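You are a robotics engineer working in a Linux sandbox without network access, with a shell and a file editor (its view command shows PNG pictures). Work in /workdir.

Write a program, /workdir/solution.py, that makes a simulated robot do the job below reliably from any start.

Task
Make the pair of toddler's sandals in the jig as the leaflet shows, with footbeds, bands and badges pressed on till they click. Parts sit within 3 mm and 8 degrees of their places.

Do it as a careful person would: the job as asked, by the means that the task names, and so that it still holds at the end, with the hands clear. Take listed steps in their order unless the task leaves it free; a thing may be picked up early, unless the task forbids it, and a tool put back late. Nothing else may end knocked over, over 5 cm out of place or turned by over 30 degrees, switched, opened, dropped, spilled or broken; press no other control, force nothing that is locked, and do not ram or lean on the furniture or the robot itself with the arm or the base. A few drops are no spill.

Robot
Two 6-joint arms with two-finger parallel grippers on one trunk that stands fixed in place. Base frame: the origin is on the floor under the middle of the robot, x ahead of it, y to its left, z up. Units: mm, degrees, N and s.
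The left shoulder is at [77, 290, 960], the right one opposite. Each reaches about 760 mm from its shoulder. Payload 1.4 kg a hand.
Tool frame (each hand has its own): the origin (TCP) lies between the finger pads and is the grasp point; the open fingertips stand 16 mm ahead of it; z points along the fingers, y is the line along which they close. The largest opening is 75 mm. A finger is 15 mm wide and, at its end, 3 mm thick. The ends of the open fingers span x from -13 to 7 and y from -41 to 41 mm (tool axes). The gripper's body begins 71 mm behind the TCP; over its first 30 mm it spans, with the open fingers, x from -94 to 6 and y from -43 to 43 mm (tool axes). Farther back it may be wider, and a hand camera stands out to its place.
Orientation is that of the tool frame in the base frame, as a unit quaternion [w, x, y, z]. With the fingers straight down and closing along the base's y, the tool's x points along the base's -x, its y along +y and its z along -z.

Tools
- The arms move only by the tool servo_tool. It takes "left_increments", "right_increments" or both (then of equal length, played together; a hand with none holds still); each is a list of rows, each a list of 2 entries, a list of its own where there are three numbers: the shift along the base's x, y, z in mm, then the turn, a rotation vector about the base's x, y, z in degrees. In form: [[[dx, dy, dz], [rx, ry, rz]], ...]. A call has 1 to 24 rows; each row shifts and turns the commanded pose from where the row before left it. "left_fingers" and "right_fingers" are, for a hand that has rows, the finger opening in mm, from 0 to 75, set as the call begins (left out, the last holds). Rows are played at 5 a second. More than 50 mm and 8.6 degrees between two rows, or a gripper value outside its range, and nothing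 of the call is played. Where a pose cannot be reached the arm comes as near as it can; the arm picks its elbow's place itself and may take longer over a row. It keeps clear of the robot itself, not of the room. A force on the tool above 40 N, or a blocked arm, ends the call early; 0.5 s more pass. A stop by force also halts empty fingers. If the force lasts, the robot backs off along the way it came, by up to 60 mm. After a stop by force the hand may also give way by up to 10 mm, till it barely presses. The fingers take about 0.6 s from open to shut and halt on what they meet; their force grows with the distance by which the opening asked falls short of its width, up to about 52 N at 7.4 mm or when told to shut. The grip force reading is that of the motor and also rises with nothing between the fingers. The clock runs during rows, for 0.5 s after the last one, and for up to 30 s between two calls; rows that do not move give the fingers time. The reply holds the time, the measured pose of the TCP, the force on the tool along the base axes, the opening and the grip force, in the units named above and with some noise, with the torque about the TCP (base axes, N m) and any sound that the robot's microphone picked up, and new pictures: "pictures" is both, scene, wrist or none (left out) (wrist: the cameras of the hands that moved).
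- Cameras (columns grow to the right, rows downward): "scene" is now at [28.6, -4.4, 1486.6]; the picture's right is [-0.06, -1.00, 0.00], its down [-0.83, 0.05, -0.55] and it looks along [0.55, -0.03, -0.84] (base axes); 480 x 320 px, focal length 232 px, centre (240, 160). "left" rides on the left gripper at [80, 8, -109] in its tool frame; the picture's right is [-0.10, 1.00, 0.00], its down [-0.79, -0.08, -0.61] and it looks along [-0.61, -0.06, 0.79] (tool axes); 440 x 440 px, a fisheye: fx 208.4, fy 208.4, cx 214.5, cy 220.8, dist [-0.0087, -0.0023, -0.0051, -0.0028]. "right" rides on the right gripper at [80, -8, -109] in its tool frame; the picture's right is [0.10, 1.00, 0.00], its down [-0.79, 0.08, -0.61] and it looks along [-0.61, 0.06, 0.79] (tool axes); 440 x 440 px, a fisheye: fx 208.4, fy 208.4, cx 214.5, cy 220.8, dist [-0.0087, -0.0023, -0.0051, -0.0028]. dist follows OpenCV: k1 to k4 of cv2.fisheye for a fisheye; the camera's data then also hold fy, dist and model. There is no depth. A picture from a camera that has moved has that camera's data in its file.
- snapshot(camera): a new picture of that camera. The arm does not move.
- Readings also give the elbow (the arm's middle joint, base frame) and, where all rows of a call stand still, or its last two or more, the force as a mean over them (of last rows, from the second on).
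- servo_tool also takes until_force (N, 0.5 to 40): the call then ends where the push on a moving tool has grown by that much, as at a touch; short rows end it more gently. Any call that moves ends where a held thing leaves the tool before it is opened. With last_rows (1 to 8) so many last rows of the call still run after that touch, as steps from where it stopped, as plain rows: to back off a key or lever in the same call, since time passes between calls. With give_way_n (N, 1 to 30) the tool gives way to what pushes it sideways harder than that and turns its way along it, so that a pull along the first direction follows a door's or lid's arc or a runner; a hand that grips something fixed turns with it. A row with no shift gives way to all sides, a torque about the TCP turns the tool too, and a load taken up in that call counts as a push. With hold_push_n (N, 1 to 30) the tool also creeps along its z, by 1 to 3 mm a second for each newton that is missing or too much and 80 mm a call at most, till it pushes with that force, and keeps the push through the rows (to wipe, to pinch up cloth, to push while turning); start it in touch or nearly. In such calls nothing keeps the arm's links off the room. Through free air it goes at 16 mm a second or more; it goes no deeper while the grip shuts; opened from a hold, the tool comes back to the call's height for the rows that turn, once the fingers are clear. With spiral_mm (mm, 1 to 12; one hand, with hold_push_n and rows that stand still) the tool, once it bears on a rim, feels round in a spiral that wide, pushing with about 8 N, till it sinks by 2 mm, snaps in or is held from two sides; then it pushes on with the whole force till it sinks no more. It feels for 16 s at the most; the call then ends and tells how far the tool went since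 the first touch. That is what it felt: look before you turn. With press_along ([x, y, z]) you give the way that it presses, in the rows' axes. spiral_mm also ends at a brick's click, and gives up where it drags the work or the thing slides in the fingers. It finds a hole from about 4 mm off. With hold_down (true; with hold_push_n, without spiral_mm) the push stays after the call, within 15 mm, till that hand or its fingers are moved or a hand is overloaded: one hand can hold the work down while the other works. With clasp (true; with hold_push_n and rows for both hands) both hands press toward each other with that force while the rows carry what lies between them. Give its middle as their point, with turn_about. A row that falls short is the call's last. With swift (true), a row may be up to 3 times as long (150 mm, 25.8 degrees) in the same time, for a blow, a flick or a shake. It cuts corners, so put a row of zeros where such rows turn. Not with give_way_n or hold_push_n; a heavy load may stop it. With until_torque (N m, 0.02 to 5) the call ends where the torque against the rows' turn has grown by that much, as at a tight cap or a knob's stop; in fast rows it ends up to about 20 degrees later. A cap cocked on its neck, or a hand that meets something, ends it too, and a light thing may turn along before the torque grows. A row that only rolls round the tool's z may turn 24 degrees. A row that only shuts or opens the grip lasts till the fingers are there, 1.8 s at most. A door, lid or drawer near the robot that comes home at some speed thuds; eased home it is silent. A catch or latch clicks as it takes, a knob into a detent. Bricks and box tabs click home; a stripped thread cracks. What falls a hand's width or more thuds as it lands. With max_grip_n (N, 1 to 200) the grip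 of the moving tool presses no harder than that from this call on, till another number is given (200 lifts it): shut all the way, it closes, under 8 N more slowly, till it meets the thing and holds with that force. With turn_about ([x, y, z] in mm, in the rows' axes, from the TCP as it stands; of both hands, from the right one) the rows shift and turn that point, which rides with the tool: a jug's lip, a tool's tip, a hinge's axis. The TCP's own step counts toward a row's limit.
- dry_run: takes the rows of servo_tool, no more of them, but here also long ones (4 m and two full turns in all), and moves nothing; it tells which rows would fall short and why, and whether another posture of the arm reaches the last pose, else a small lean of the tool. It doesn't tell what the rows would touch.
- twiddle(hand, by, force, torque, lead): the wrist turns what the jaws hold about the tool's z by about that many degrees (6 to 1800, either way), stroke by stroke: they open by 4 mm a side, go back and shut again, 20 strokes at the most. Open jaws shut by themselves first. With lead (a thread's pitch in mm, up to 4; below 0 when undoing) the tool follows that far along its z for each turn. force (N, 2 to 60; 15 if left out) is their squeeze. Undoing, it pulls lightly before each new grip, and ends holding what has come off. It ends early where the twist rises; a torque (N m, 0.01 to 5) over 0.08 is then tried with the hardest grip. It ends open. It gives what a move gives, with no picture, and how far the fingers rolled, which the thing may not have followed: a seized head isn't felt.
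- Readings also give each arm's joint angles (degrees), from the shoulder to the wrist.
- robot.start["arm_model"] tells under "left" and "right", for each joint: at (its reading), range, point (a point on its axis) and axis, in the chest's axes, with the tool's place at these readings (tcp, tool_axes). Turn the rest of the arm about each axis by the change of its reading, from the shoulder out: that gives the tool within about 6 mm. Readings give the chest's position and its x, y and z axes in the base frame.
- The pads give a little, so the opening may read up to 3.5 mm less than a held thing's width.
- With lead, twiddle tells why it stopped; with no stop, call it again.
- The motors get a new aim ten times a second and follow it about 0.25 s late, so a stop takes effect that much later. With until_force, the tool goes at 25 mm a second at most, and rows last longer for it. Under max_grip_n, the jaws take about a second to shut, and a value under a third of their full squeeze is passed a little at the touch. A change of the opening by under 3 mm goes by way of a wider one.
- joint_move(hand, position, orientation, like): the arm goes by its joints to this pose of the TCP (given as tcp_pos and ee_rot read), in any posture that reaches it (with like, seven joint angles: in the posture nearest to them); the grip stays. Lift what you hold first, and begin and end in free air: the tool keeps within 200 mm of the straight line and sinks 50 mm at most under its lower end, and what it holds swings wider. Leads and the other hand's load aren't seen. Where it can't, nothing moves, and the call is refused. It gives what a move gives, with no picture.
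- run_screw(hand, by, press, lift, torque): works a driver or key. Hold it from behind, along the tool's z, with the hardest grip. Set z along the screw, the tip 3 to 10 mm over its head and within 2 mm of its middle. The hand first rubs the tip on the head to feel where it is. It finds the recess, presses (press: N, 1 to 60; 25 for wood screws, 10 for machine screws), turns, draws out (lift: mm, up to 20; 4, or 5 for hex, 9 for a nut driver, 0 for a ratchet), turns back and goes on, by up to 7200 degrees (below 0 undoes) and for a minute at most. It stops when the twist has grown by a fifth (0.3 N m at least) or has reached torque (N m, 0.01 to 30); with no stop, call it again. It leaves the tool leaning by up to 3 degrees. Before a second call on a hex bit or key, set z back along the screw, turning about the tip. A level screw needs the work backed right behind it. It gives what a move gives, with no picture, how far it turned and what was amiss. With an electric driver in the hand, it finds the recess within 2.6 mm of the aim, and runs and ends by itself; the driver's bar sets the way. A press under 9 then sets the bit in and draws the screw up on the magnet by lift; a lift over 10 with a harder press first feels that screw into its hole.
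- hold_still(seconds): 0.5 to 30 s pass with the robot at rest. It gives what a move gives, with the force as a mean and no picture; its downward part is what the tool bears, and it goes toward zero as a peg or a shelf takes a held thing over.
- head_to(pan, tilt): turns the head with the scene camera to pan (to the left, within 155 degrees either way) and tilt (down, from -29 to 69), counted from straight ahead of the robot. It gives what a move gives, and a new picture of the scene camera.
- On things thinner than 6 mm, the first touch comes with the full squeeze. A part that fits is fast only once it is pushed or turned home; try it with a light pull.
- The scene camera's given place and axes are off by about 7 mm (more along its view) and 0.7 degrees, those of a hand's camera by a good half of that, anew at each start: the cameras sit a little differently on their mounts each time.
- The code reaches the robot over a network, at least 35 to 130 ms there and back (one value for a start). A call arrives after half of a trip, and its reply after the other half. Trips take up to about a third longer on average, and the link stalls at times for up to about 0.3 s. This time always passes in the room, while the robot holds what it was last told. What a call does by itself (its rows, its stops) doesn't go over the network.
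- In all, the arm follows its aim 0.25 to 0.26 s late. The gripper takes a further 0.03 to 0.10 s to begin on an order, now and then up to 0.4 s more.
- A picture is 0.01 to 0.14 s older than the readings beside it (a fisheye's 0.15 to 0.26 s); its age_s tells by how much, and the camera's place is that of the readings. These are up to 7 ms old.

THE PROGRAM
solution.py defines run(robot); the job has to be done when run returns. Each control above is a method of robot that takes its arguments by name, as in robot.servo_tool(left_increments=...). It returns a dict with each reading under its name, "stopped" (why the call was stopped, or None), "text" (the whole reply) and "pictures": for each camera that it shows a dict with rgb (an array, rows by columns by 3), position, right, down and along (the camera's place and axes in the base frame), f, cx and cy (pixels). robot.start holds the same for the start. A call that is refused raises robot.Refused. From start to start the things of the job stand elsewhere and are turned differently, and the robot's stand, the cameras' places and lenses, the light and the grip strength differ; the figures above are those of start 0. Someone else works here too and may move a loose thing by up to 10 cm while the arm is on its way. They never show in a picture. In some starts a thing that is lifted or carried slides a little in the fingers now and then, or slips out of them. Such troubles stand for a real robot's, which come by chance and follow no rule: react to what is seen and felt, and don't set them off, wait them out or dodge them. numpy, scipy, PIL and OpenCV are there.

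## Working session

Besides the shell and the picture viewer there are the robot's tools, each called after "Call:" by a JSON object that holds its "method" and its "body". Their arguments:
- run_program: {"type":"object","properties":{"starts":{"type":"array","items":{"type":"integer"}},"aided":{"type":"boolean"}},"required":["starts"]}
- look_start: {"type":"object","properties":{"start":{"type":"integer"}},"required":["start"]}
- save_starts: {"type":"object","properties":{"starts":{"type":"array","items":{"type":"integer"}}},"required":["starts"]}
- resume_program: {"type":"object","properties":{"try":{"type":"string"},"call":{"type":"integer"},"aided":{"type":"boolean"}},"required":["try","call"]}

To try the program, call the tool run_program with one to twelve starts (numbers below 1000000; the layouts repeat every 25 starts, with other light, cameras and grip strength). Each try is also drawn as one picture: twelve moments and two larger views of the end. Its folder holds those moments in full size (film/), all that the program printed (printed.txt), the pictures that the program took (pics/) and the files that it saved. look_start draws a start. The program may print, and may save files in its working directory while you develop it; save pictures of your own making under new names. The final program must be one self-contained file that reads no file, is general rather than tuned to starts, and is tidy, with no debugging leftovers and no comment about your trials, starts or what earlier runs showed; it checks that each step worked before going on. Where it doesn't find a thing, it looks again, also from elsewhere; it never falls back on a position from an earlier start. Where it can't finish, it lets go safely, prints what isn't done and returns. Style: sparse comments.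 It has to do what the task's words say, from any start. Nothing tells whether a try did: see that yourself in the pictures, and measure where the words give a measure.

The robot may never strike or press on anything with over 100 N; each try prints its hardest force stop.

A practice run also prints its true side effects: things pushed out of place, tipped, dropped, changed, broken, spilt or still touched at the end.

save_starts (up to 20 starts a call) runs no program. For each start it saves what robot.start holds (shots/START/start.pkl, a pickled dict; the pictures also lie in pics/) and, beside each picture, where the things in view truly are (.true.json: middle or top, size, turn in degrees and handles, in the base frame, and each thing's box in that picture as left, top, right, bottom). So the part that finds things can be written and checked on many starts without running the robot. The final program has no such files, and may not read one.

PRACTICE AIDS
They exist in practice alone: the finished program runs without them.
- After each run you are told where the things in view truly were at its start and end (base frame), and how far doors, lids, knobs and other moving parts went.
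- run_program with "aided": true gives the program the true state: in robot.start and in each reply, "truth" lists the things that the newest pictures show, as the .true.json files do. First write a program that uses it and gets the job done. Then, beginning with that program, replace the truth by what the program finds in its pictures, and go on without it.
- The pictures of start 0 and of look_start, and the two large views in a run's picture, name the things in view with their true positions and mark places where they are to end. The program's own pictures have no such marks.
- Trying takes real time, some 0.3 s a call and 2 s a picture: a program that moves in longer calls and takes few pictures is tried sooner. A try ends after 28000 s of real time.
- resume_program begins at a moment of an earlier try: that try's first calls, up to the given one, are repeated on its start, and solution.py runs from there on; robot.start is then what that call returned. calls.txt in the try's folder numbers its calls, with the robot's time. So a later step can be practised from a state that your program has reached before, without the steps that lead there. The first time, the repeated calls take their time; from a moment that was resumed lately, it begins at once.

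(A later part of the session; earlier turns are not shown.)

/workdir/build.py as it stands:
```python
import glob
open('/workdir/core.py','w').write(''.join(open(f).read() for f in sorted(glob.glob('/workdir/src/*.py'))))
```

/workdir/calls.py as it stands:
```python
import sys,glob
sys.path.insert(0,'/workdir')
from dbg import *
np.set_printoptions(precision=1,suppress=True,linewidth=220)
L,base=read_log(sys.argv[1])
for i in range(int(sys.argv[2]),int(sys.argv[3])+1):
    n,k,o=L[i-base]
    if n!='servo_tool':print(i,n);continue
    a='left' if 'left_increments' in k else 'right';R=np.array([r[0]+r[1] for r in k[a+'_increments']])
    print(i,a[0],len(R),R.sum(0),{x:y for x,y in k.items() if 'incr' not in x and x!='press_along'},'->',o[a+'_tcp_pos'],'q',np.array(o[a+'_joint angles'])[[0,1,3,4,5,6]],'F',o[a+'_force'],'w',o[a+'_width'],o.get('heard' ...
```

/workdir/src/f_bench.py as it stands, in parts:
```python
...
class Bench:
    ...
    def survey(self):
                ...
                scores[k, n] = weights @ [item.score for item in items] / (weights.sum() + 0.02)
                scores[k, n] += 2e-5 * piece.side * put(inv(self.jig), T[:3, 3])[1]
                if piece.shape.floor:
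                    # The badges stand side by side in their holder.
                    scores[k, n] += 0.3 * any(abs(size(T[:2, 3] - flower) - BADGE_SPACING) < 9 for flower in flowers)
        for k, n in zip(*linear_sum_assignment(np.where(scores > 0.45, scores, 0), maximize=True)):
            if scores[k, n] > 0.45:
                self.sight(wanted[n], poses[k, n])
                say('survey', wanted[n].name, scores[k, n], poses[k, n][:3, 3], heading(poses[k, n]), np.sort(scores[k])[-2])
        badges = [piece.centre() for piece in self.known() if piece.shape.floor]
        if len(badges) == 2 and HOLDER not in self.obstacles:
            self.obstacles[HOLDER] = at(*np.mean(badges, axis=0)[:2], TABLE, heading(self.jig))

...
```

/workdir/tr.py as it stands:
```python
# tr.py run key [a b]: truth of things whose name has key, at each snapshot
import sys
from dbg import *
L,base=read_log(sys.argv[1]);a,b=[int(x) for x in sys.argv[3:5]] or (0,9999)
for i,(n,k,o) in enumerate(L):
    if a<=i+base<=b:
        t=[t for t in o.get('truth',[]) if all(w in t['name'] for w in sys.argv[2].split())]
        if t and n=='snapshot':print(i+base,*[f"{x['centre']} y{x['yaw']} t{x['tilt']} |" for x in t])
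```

```bash
cd /workdir && sed -i 's/, np.sort(scores\[k\])\[-2\])/)/' src/f_bench.py && python3 calls.py 036_276 120 129 | cut -c1-230; python3 calls.py 036_276 186 195 | cut -c1-230; python3 calls.py 036_276 244 252 | cut -c1-230; python3 tr.py 036_276 "light" 110 330 | cut -c1-110 | awk 'NR%3==1'; cat show.py
```

```text
120 snapshot
121 l 16 [ 58.9  41.6 -50.4 -59.2 -50.1  42.5] {'left_fingers': 0.0} -> [668.5, 699.1, 819.0] q [-38.   78.5  46.   -8.4  84.3  87.7] F [2.8, 1.2, 0.1] w 0.0  
122 snapshot
123 l 3 [  4.6  -4.2 -17.   -0.5  -0.6  -0.6] {'until_force': 14} -> [671.3, 695.0, 801.0] q [-37.6  81.3  44.6  -9.8  84.2  88.6] F [-3.9, -3.4, 1.4] w 0.0  
124 snapshot
125 l 3 [ 1.5 -1.  -0.3  0.1 -0.1 -0.4] {} -> [673.6, 694.5, 802.3] q [-37.5  81.7  43.8 -10.   84.1  88.5] F [-5.4, -5.3, 2.8] w 0.0  
126 l 9 [  0.   0. -13.   0.   0.   0.] {'until_force': 6} -> [673.9, 693.7, 792.9] q [-37.4  83.2  42.9 -10.5  84.2  88.6] F [5.5, 5.0, -3.0] w 0.0  stopped in row 7 (
127 l 3 [ 0.   0.  -3.6  0.   0.   0. ] {'until_force': 9} -> [675.1, 696.0, 797.5] q [-37.6  83.2  41.9  -9.7  83.9  88.5] F [3.6, 3.3, -0.8] w 0.0  stopped in row 3 (
128 l 23 [-89.2 -49.6  -2.    0.    0.    0. ] {'until_force': 18} -> [585.2, 642.0, 788.6] q [-39.   61.5  92.1 -37.2  82.6  88. ] F [2.8, 2.2, -2.1] w 0.0  
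129 l 4 [ 0.  0. 35.  0.  0.  0.] {} -> [586.6, 642.6, 827.9] q [-39.   55.6  93.6 -33.7  82.6  88. ] F [2.1, 1.4, -2.8] w 0.0  
186 snapshot
187 l 3 [  2.    5.9 -23.9   0.2  -0.3   0.1] {'until_force': 14} -> [670.5, 695.6, 797.5] q [-29.2  82.1  38.1   1.6  91.1 -87.4] F [4.4, 2.3, -1.0] w 0.0  
188 snapshot
189 l 3 [ 0.1  1.6  0.3 -0.3 -0.1  0.1] {} -> [671.2, 698.5, 801.5] q [-29.4  82.2  37.3   1.7  91.  -87.4] F [-6.2, -4.3, 1.6] w 0.0  
190 l 3 [-0.5 -0.9 -3.6 -0.6  0.3  0.1] {} -> [668.2, 698.3, 791.5] q [-29.5  83.   37.1   2.3  90.9 -87.3] F [6.0, 3.0, -1.6] w 0.0  
191 l 3 [ 4.7 -4.3  6.4  0.1 -0.6 -0.3] {} -> [671.8, 693.7, 797.5] q [-29.1  82.4  37.    2.8  90.8 -87.1] F [1.6, 0.9, -0.6] w 0.0  
192 l 9 [  0.   0. -13.   0.   0.   0.] {'until_force': 6} -> [671.9, 694.1, 797.9] q [-29.1  82.4  36.9   2.7  90.9 -87.2] F [2.3, 1.9, -0.7] w 0.0  stopped in row 2 (
193 l 9 [  0.    0.  -13.4   0.    0.    0. ] {'until_force': 9} -> [672.2, 694.7, 792.4] q [-29.2  83.2  36.9   1.6  90.9 -87. ] F [-4.4, -2.7, 1.2] w 0.0  stopped in row 7 (
194 l 6 [ 0.   0.  -7.9  0.   0.   0. ] {'until_force': 9} -> [674.6, 695.0, 788.1] q [-29.1  84.7  35.5   0.7  90.9 -87. ] F [-5.4, -1.8, 1.8] w 0.0  
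195 l 23 [-89.4 -49.   -2.    0.    0.    0. ] {'until_force': 18} -> [581.8, 645.8, 778.8] q [-29.3  60.1  90.  -27.8  90.7 -87.1] F [2.3, 1.1, -2.0] w 0.0  
244 l 4 [-23.7 -13.   18.7   0.3  -0.   -0.5] {'left_fingers': 75.0} -> [608.4, 652.4, 867.2] q [-32.5  56.2  61.9   8.1  91.7   3.3] F [5.5, 1.9, -0.5] w 75.0  
245 snapshot
246 l 16 [ 62.1  41.6 -49.1  65.4  36.1 -55.9] {'left_fingers': 0.0} -> [672.5, 700.0, 819.4] q [-29.8  81.3  33.8   7.5  89.4 -88.5] F [-6.5, -3.9, 1.8] w 0.0  
247 snapshot
248 l 3 [  5.8  -2.1 -19.4   0.   -0.8   0.9] {'until_force': 14} -> [680.7, 696.9, 803.4] q [-29.2  85.8  29.5   5.7  90.  -87.8] F [-6.2, -3.9, 1.5] w 0.0  
249 snapshot
250 l 3 [-0.8  6.  -4.8 -0.5  0.7  0.8] {} -> [679.7, 700.7, 792.6] q [-29.3  87.4  30.2   1.9  90.8 -89.2] F [-5.1, -2.7, -2.5] w 0.0  stopped in row 2 (
251 l 4 [ 0.  0. 30.  0.  0.  0.] {} -> [678.1, 698.8, 823.6] q [-29.2  82.2  32.6   6.1  90.8 -88.7] F [5.8, 3.3, -1.9] w 0.0  
252 l 16 [-60.5 -40.8  44.  -66.9 -36.4  54.2] {'left_fingers': 75.0} -> [616.3, 657.5, 863.3] q [-32.7  59.2  57.2   9.7  91.    2.8] F [6.3, 3.5, -0.2] w 74.8  
111 [679.0, 683.0, 748.0] y120.0 t0 | [361.0, 35.0, 748.0] y-86.0 t0 |
120 [679.0, 683.0, 748.0] y120.0 t0 | [361.0, 35.0, 748.0] y-86.0 t0 |
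131 [675.0, 680.0, 748.0] y120.0 t0 | [361.0, 35.0, 748.0] y-86.0 t0 |
137 [675.0, 680.0, 748.0] y120.0 t0 | [361.0, 35.0, 748.0] y-86.0 t0 |
143 [675.0, 680.0, 748.0] y120.0 t0 | [361.0, 35.0, 748.0] y-86.0 t0 |
159 [675.0, 680.0, 748.0] y120.0 t0 | [361.0, 35.0, 748.0] y-86.0 t0 |
165 [675.0, 680.0, 748.0] y120.0 t0 | [361.0, 35.0, 748.0] y-86.0 t0 |
178 [675.0, 680.0, 748.0] y121.0 t0 | [361.0, 35.0, 748.0] y-86.0 t0 |
184 [675.0, 680.0, 748.0] y121.0 t0 | [361.0, 35.0, 748.0] y-86.0 t0 |
198 [675.0, 681.0, 748.0] y121.0 t0 | [361.0, 35.0, 748.0] y-86.0 t0 |
204 [675.0, 681.0, 748.0] y121.0 t0 | [361.0, 35.0, 748.0] y-86.0 t0 |
210 [675.0, 681.0, 748.0] y121.0 t0 | [361.0, 35.0, 748.0] y-86.0 t0 |
221 [675.0, 681.0, 748.0] y121.0 t0 | [361.0, 35.0, 748.0] y-86.0 t0 |
227 [675.0, 681.0, 748.0] y121.0 t0 | [361.0, 35.0, 748.0] y-86.0 t0 |
239 [676.0, 681.0, 748.0] y120.0 t0 | [361.0, 35.0, 748.0] y-86.0 t0 |
245 [676.0, 681.0, 748.0] y120.0 t0 | [361.0, 35.0, 748.0] y-86.0 t0 |
253 [675.0, 680.0, 748.0] y121.0 t0 | [361.0, 35.0, 748.0] y-86.0 t0 |
269 [672.0, 679.0, 748.0] y121.0 t0 | [361.0, 35.0, 748.0] y-86.0 t0 |
275 [672.0, 679.0, 748.0] y121.0 t0 | [361.0, 35.0, 748.0] y-86.0 t0 |
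281 [672.0, 679.0, 748.0] y121.0 t0 | [361.0, 35.0, 748.0] y-86.0 t0 |
295 [588.0, 643.0, 748.0] y117.0 t0 | [361.0, 35.0, 748.0] y-86.0 t0 |
304 [588.0, 643.0, 748.0] y117.0 t0 | [361.0, 35.0, 748.0] y-86.0 t0 |
324 [528.0, 311.0, 771.0] y90.0 t0 | [361.0, 35.0, 748.0] y-86.0 t0 |
import sys,pickle,glob,cv2,numpy as np
from PIL import Image
# show.py run from to [cols] [zoom] [half]
from dbg import read_log
L,base=read_log(sys.argv[1])
a,b=int(sys.argv[2]),int(sys.argv[3]);cols,k,h=[float(x) for x in (sys.argv[4:]+['4','2','100'][len(sys.argv[4:]):])];h=int(h);cols=int(cols)
ims=[]
for i,(n,kw,r) in enumerate(L):
    if a<=i+base<=b and n in('snapshot','head_to') and i:
        for c,p in r['pictures'].items():
            im=p['rgb']
            if c!='scene':im=im[::-1,::-1][max(225-h,0):225+h,max(222-h,0):222+h]
            im=cv2.resize(np.ascontiguousarray(im),None,fx=k,fy=k,interpolation=cv2.INTER_CUBIC);cv2.putText(im,f'{i+base} {c[0]}',(4,18),0,.6,(255,255,0),2);ims.append(im)
H=max(i.shape[0] for i in ims);Wd=max(i.shape[1] for i in ims)
W=np.zeros((H*((len(ims)+cols-1)//cols),Wd*min(cols,len(ims)),3),np.uint8)
for j,i in enumerate(ims): W[(j//cols)*H:(j//cols)*H+i.shape[0],(j%cols)*Wd:(j%cols)*Wd+i.shape[1]]=i
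Image.fromarray(W).save('v/a.png')
```

```bash
cd /workdir && python3 build.py && wc -l src/*.py core.py && ls runs | tail -30
```

```text
   159 src/a_geom.py
   210 src/b_models.py
   382 src/c_vision.py
   248 src/d_arm.py
   115 src/e_parts.py
   399 src/f_bench.py
   183 src/g_plan.py
   367 src/h_work.py
  2063 core.py
  4126 total
030_start245
030_start247
031_start218
032_start206
033_start224
034_start209
035_start251
035_start257
035_start261
035_start262
035_start263
035_start264
035_start265
035_start266
035_start267
035_start268
035_start271
035_start273
036_start251
036_start261
036_start271
036_start276
036_start277
036_start279
036_start284
036_start288
036_start292
036_start299
036_start301
036_start326
```

```bash
cd /workdir && cat src/h_work.py
```

```text
# ---------------------------------------------------------------- the work

HOVER = 22.0
IN_HAND = (0.6, 0.25, 0.6, 0.5, 0.6, 0.5)
SLIDE = (2.5, 0.3, 2.5, 0.5, 4, 0.5)
SEATED = (0.5, 0.5, 0.4, 0.2, 0.2, 0.5)
PECKS = (0, 0, -1.6, 1.6, -3.2, 3.2)
ATTEMPTS = 24


class Worker(Planner):
    """Picks the pieces, sets them in their places and presses them home."""

    def clicks(self):
        return sum(arm.clicks for arm in self.arms)

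    def approach(self, arm, piece, G, height, width):
        """Bring the hand over a loose piece and look that it is still there."""
        T = piece.pose() @ G
        self.use(arm)
        self.go(arm, lifted(T, height), width=width)
        view = arm.snapshot()
        self.check_place(arm, view, piece)
        self.notice(arm, view)
        if self.cost(arm, piece.pose() @ G, width, self.around(piece), 1) == np.inf:
            raise Trouble(f'the {piece.name} needs another grasp')

    def check_place(self, arm, view, piece):
        before = piece.pose()
        self.confirm(arm, view, piece)
        # Of the poses that look alike, keep the one that the grasp was chosen for.
        piece.base = piece.base @ min(piece.shape.twins(), key=lambda twin: size(gap(before, piece.pose() @ twin)[3:]))
        moved = gap(before, piece.pose())
        if size(moved[:3]) > 20 or size(moved[3:]) > 20:
            raise Trouble(f'the {piece.name} has been moved')

    def pick(self, piece, arm, grasp):
        twin = self.cheapest(arm, piece, piece.pose(), grasp.T, grasp.opening, self.around(piece))[1]
        G = twin @ grasp.T
        above = put(piece.pose(), piece.shape.corners)[:, 2].max() - put(piece.pose() @ G, TIP_CORNERS)[:, 2].min()

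        def sink(height):
            if arm.move(lifted(piece.pose() @ G, height), until_force=14):
                raise Trouble(f'the fingers met something beside the {piece.name}')

        self.approach(arm, piece, G, above + HOVER, grasp.opening)
        sink(above + 5)
        if piece.shape.small and piece.ground and grasp.lean < 47:
            # A picture tells little about how far off a small thing is, so the fingertips feel for the bench.
            if arm.feel_down(arm.tips() - piece.ground + 24):
                say('touch', arm.tips() - piece.ground)
                if abs(arm.tips() - piece.ground) > 7:
                    raise Trouble(f'the fingers met something beside the {piece.name}')
                self.belief.measure(lambda x: arm.tips(x) - piece.ground, 0.35)
            self.check_place(arm, arm.snapshot(), piece)
        else:
            self.check_place(arm, arm.snapshot(), piece)
            arm.settle(lifted(piece.pose() @ G, above + 4), 1.2)
            sink(0)
        for tries_left in (3, 2, 1, 0):
            arm.settle(piece.pose() @ G, 0.9)
            arm.play([STILL], width=0)
            say('grip', arm.width, grasp.width, gap(arm.tool(), piece.pose() @ G))
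            # The arm may creep on while the fingers close.
            if not tries_left or size(gap(arm.tool(), piece.pose() @ G)[:3]) < (2.4 if piece.shape.small else 3.2):
                break
            arm.play([STILL], width=grasp.opening)
        if not -5 < arm.width - grasp.width < grasp.excess:
            arm.play([STILL], width=grasp.opening)
            piece.lose()
            raise Trouble(f'the fingers missed the {piece.name}')
        # The pads centre the piece and square it up; it keeps its place along them.
        off = gap(pose(PINCH), inv(arm.tool()) @ piece.pose() @ G @ pose(PINCH)) * (1, 0, 1, 0, 1, 0)
        piece.locate(nudge(pose(PINCH), off) @ pose(-PINCH) @ inv(twin @ grasp.squared), IN_HAND, arm)
        arm.held, arm.holding, arm.grasp, arm.gripped = piece, arm.width, grasp, piece.base
        arm.shift((0, 0, 22))
        self.check_hold(arm)

    def check_hold(self, arm):
        piece = arm.held
        if arm.emptied():
            piece.lose()
            arm.held = None
            raise Trouble(f'the {piece.name} slipped out')

    def watch(self, arm, reaches=(5, 4, 3, 2, 2)):
        """Look at the held piece and at the work under it."""
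        self.check_hold(arm)
        view = arm.snapshot()
        if arm.held:
            self.refit(arm, view, arm.held, SLIDE)
        self.register(arm, view, reaches)
        return view

    def release(self, arm):
        piece = arm.held
        piece.locate(piece.pose(), (1.5, 1.5, 1.5, 2, 2, 2))
        arm.held = None
        arm.play([STILL], width=arm.width + 14)
        arm.shift((0, 0, put(piece.pose(), piece.shape.corners)[:, 2].max() + 16 - arm.tips()))

    def set_down(self, piece, spots):
        """Lay the held piece on the first of the spots that is free and within reach."""
        arm = piece.holder
        for spot in spots:
            def cheapest():
                return self.cheapest(arm, piece, spot, inv(piece.local()), min(arm.width + 14, 75), self.things([piece]), 2)

            if cheapest()[0] == np.inf:
                continue
            where = spot @ cheapest()[1]
            self.go(arm, lifted(where, 25) @ inv(piece.local()))
            self.notice(arm, self.watch(arm))
            if self.space(piece.shape, where, self.things([piece])) > 5 and cheapest()[0] < np.inf:
                arm.move(lifted(where, 6) @ inv(piece.local()), until_force=14)
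                self.check_hold(arm)
                arm.feel_down(32)
                self.release(arm)
                if arm.grasp.turning or piece.shape.floor:
                    return piece.lose()
                return self.sight(piece, at(*piece.pose()[:2, 3], TABLE, heading(piece.pose())))
        piece.locate(arm.gripped, IN_HAND, arm)
        raise Trouble(f'there is no free spot for the {piece.name}')

    def put_aside(self, arm):
        piece = arm.held
        turned = (self.righted(arm, piece, arm.grasp, station)[1] for station in self.stations(arm, piece))
        self.set_down(piece, turned if arm.grasp.turning else self.spots(piece))

    def drag(self, piece, arm, T, way, end):
        G = inv(piece.pose()) @ T
        say('drag', piece.name, arm.name, way, end[:3, 3], heading(end), arm.joints(piece.pose() @ G)[0])
        self.approach(arm, piece, G, 34, 0)
        arm.move(lifted(piece.pose() @ G, 14), until_force=14)
        self.check_place(arm, arm.snapshot(), piece)
        arm.settle(lifted(piece.pose() @ G, 12), 1.0)
        arm.feel_down(13)
        arm.shift(way - (0, 0, 2), pace=5, until_force=18)
        say('dragged', arm.force, arm.tips())
        arm.shift((0, 0, 35))
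        piece.lose()
        piece.last_seen = put(end, piece.shape.middle)

    def insert(self, piece):
        arm, clicks = piece.holder, self.clicks()

        def watch(*reaches):
            self.watch(arm, *reaches)
            if piece.share < 0.45:
                raise Trouble(f'the {piece.name} sits badly in the fingers')

        def cheapest():
            cost, twin = self.cheapest(arm, piece, piece.goal(), inv(piece.local()), min(arm.width + 14, 75),
                                       self.things(piece.stack()), 1)
            if cost == np.inf:
                raise Trouble(f'the {piece.name} cannot be put in as it is held')
            return twin

        def target(height):
            return lifted(piece.goal() @ twin, height) @ inv(piece.local())

        def proud():
            """How far its highest corner stands above where it belongs."""
            corners = piece.shape.corners
            return (put(piece.pose(), corners) - put(piece.goal() @ twin, corners))[:, 2].max()

        def entered(aim, allowed):
            self.check_hold(arm)
            say('   miss', gap(piece.goal() @ twin, piece.pose()), proud(), arm.force, self.clicks() - clicks, arm.tips() - piece.goal()[2, 3] - piece.entry)
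            if not (piece.clicks or piece.shape.small):
                watch()
            off = gap(piece.goal(), piece.pose())[:2] - aim[:2]
            return self.clicks() > clicks or size(off) < 3.5 and proud() < np.clip(allowed, piece.entry - 4.5, piece.entry - 2.2)

        def peck(spiral):
            # A picture tells least along its line of sight, so that is where the piece is tried.
            ahead = unit((piece.centre() - arm.camera()[:3, 3]) * (1, 1, 0))
            for k, offset in enumerate(PECKS):
                arm.unload()
                arm.settle(pose(ahead * offset) @ target(piece.entry + 3), 0.7, point=piece.local()[:3, 3])
                say('   near', offset, gap(piece.goal() @ twin, piece.pose()))
                arm.feel_down(proud() + 18, stray=2.5)
                if entered(ahead * offset, 2.8 + k):
                    return True
            if spiral:
                arm.settle(target(piece.entry + 2), 1.0, point=piece.local()[:3, 3])
                arm.push(9, [STILL], spiral_mm=4)
                return entered(STILL, np.inf)

        twin = cheapest()
        self.go(arm, target(piece.entry + HOVER))
        watch((9, 6, 4, 3, 2, 2))
        for spiral in (False, False, True):
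            twin = cheapest()
            arm.move(target(piece.entry + 6), until_force=14)
            watch()
            shown = piece.support.share or 0
            if peck(spiral):
                for twist in (0, 2.5, -2.5)[:1 if piece.shape.small else 3]:
                    if piece.clicks and self.clicks() <= clicks:
                        arm.push(16, [np.array([0, 0, 0, 0, 0, twist * k / 3]) for k in (1, 1, 1, -1, -1, -1)])
                        say('   pushed', gap(piece.goal() @ twin, piece.pose()), proud(), arm.force, self.clicks() - clicks)
                return self.release(arm)
            arm.unload()
            arm.shift((0, 0, piece.entry + 8))
            watch()
            if shown > 0.6 and (piece.support.share or 0) < 0.3:
                # It sticks in its support and has lifted that along.
                say('STUCK')
                arm.feel_down(piece.entry + 26)
                return self.release(arm)
        raise Trouble(f'the {piece.name} does not go in')

    def inspect(self, piece):
        """How far the piece's corners are seen to be from their places."""
        for part in piece.stack()[1:-1]:
            self.belief.loosen(part.cells, (0.4, 0.4, 0.1, 0, 0, 0.25))
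        view = self.watch(self.busy)
        piece.locate(piece.goal(), SEATED)
        piece.ground = None
        self.refit(self.busy, view, piece, (2, 2, 2, 3, 3, 3 * bool(piece.shape.period)))
        say('inspect', piece.name, piece.share, piece.astray().max(), gap(piece.goal(), piece.pose()))
        return piece.astray() + (0 if piece.share > 0.5 else np.inf)

    def press(self, piece):
        """Push a piece home with the shut fingertips."""
        clicks, things = self.clicks(), self.things(piece.stack())
        ways = sorted((self.pointing(put(piece.pose(), pad), things) for pad in piece.pads), key=lambda way: way[0])
        for arm, G in [(arm, inv(piece.pose()) @ T) for cost, arm, T in ways if cost < ways[0][0] + 2.5]:
            self.use(arm)
            self.go(arm, lifted(piece.pose() @ G, 20), width=0)
            self.watch(arm)
            arm.settle(lifted(piece.pose() @ G, 5), 1.0)
            arm.feel_down(28)
            for options in ({'force': 16}, {'force': 24}) if piece.clicks else ({'force': 6, 'spiral_mm': 2},):
                if self.clicks() == clicks:
                    arm.push(**options)
            say('pressed', piece.name, arm.joints(arm.tool())[0], arm.force, self.clicks() - clicks)
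            arm.shift((0, 0, 40), width=0)
            arm.play([STILL], width=60)
            if self.clicks() > clicks or not piece.clicks:
                return

    def fasten(self, last):
        """Press the piece, and others if a catch came undone, till each that should have clicked has."""
        pieces = [p for p in self.pieces[::-1] if p.clicks and (p.done or p is last)]
        lodged = self.inspect(last).mean() < last.entry - 2.5
        for piece in sorted(pieces, key=lambda p: p.side != last.side):
            if self.clicks() < len(pieces) and (lodged if piece is last else any(arm.popped for arm in self.arms)):
                self.press(piece)
                self.inspect(last)
        if self.clicks() < len(pieces):
            return False
        self.arms[0].clicks -= self.clicks() - len(pieces)
        for arm in self.arms:
            arm.popped = False
        if last.astray().max() > 2.5 or last.share < 0.5:
            last.locate(last.goal(), SEATED)
        return True

    def bed(self, piece):
        """See that a piece without a catch lies home."""
        off = self.inspect(piece).max()
        if 3 < off < 15 and not piece.shape.small:
            self.press(piece)
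            off = self.inspect(piece).max()
        return off < 3

    def secure(self, piece):
        piece.done = self.fasten(piece) if piece.clicks else self.bed(piece)
        piece.support.covered = piece.done and piece.shape.colour == 'blue'
        return piece.done

    def fetch(self, piece):
        """Take the piece up, or make it easier to take."""
        for self.margin in (5, 2.5, 1.2):
            plan = self.plan(piece)
            if self.margin == 5 and (not plan or len(self.failures) % 3 == 2):
                self.examine(piece)
                plan = self.plan(piece)
            plan = (piece, *plan) if plan else self.plan_room(piece)
            if plan:
                piece, arm, grasp, spot = plan
                say('plan', piece.name, arm.name, grasp.lean, grasp.width, self.margin, spot is not None and (spot[:3, 3], round(heading(spot)), round(tilt_of(spot))))
                self.pick(piece, arm, grasp)
                return spot is None or self.set_down(piece, [spot])
            stroke = self.plan_drag(piece)
            if stroke:
                return self.drag(piece, *stroke)
        raise Trouble(f'the {piece.name} is out of reach')

    def advance(self, piece):
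        """Take the next step that brings the piece nearer to its place."""
        for arm in self.arms:
            if arm.held and not (arm.held is piece and piece.shape.floor and arm.grasp.final):
                self.put_aside(arm)
        if piece.base is None:
            self.find(piece)
            if piece.astray().max() < 5 and self.secure(piece):
                return
        if piece.holder or self.fetch(piece):
            self.insert(piece)
            if not self.secure(piece):
                piece.lose()
                raise Trouble(f'the {piece.name} is not home')

    def recover(self):
        """Get the hands off the work."""
        for arm in self.arms:
            try:
                self.check_hold(arm)
                if arm.tips() < TABLE + 80:
                    arm.unload()
                    arm.shift((0, 0, 30))
            except Trouble as trouble:
                print(trouble)

    def persist(self, step, *details):
        """Take a step till it returns something true, getting clear after each trouble."""
        for _ in range(ATTEMPTS):
            try:
                if step(*details):
                    return
            except Trouble as trouble:
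                print(trouble)
                self.failures += [(arm, arm.tool()) for arm in self.arms if arm is self.busy]
                self.recover()
        raise Trouble('that step keeps failing')

    def fit(self, piece):
        self.persist(lambda: self.advance(piece) or piece.done)
        self.failures.clear()

    def prepare(self):
        steps = [functools.partial(self.park, arm) for arm in self.arms] + [self.find_jig]
        steps += [functools.partial(step, arm) for step in (self.park, self.calibrate) for arm in self.arms[::-1]]
        for step in steps + [self.survey]:
            self.persist(lambda: step() or True)

    def finish(self):
        """Let go of whatever is still held and take both hands away."""
        self.recover()
        for arm in sorted(self.arms, key=lambda arm: arm is not self.busy):
            for step in (lambda: arm.held and self.put_aside(arm),
                         lambda: arm.held and arm.feel_down(arm.tips() - TABLE + 20),
                         lambda: arm.held and self.release(arm), lambda: self.park(arm)):
                try:
                    step()
                except Trouble as trouble:
                    print(trouble)


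def run(robot):
    worker = Worker(robot)
    try:
        worker.prepare()
        for piece in worker.pieces:
            worker.fit(piece)
    except (Trouble, robot.Refused) as trouble:
        print(trouble)
    worker.finish()
    left = [piece.name for piece in worker.pieces if not piece.done]
    print('Not fitted: ' + (', '.join(left) or 'everything') if left or not worker.pieces else 'Both sandals are made.')


def say(*words):
    print(*(round(float(w), 2) if isinstance(w, float) else w for w in words))
```

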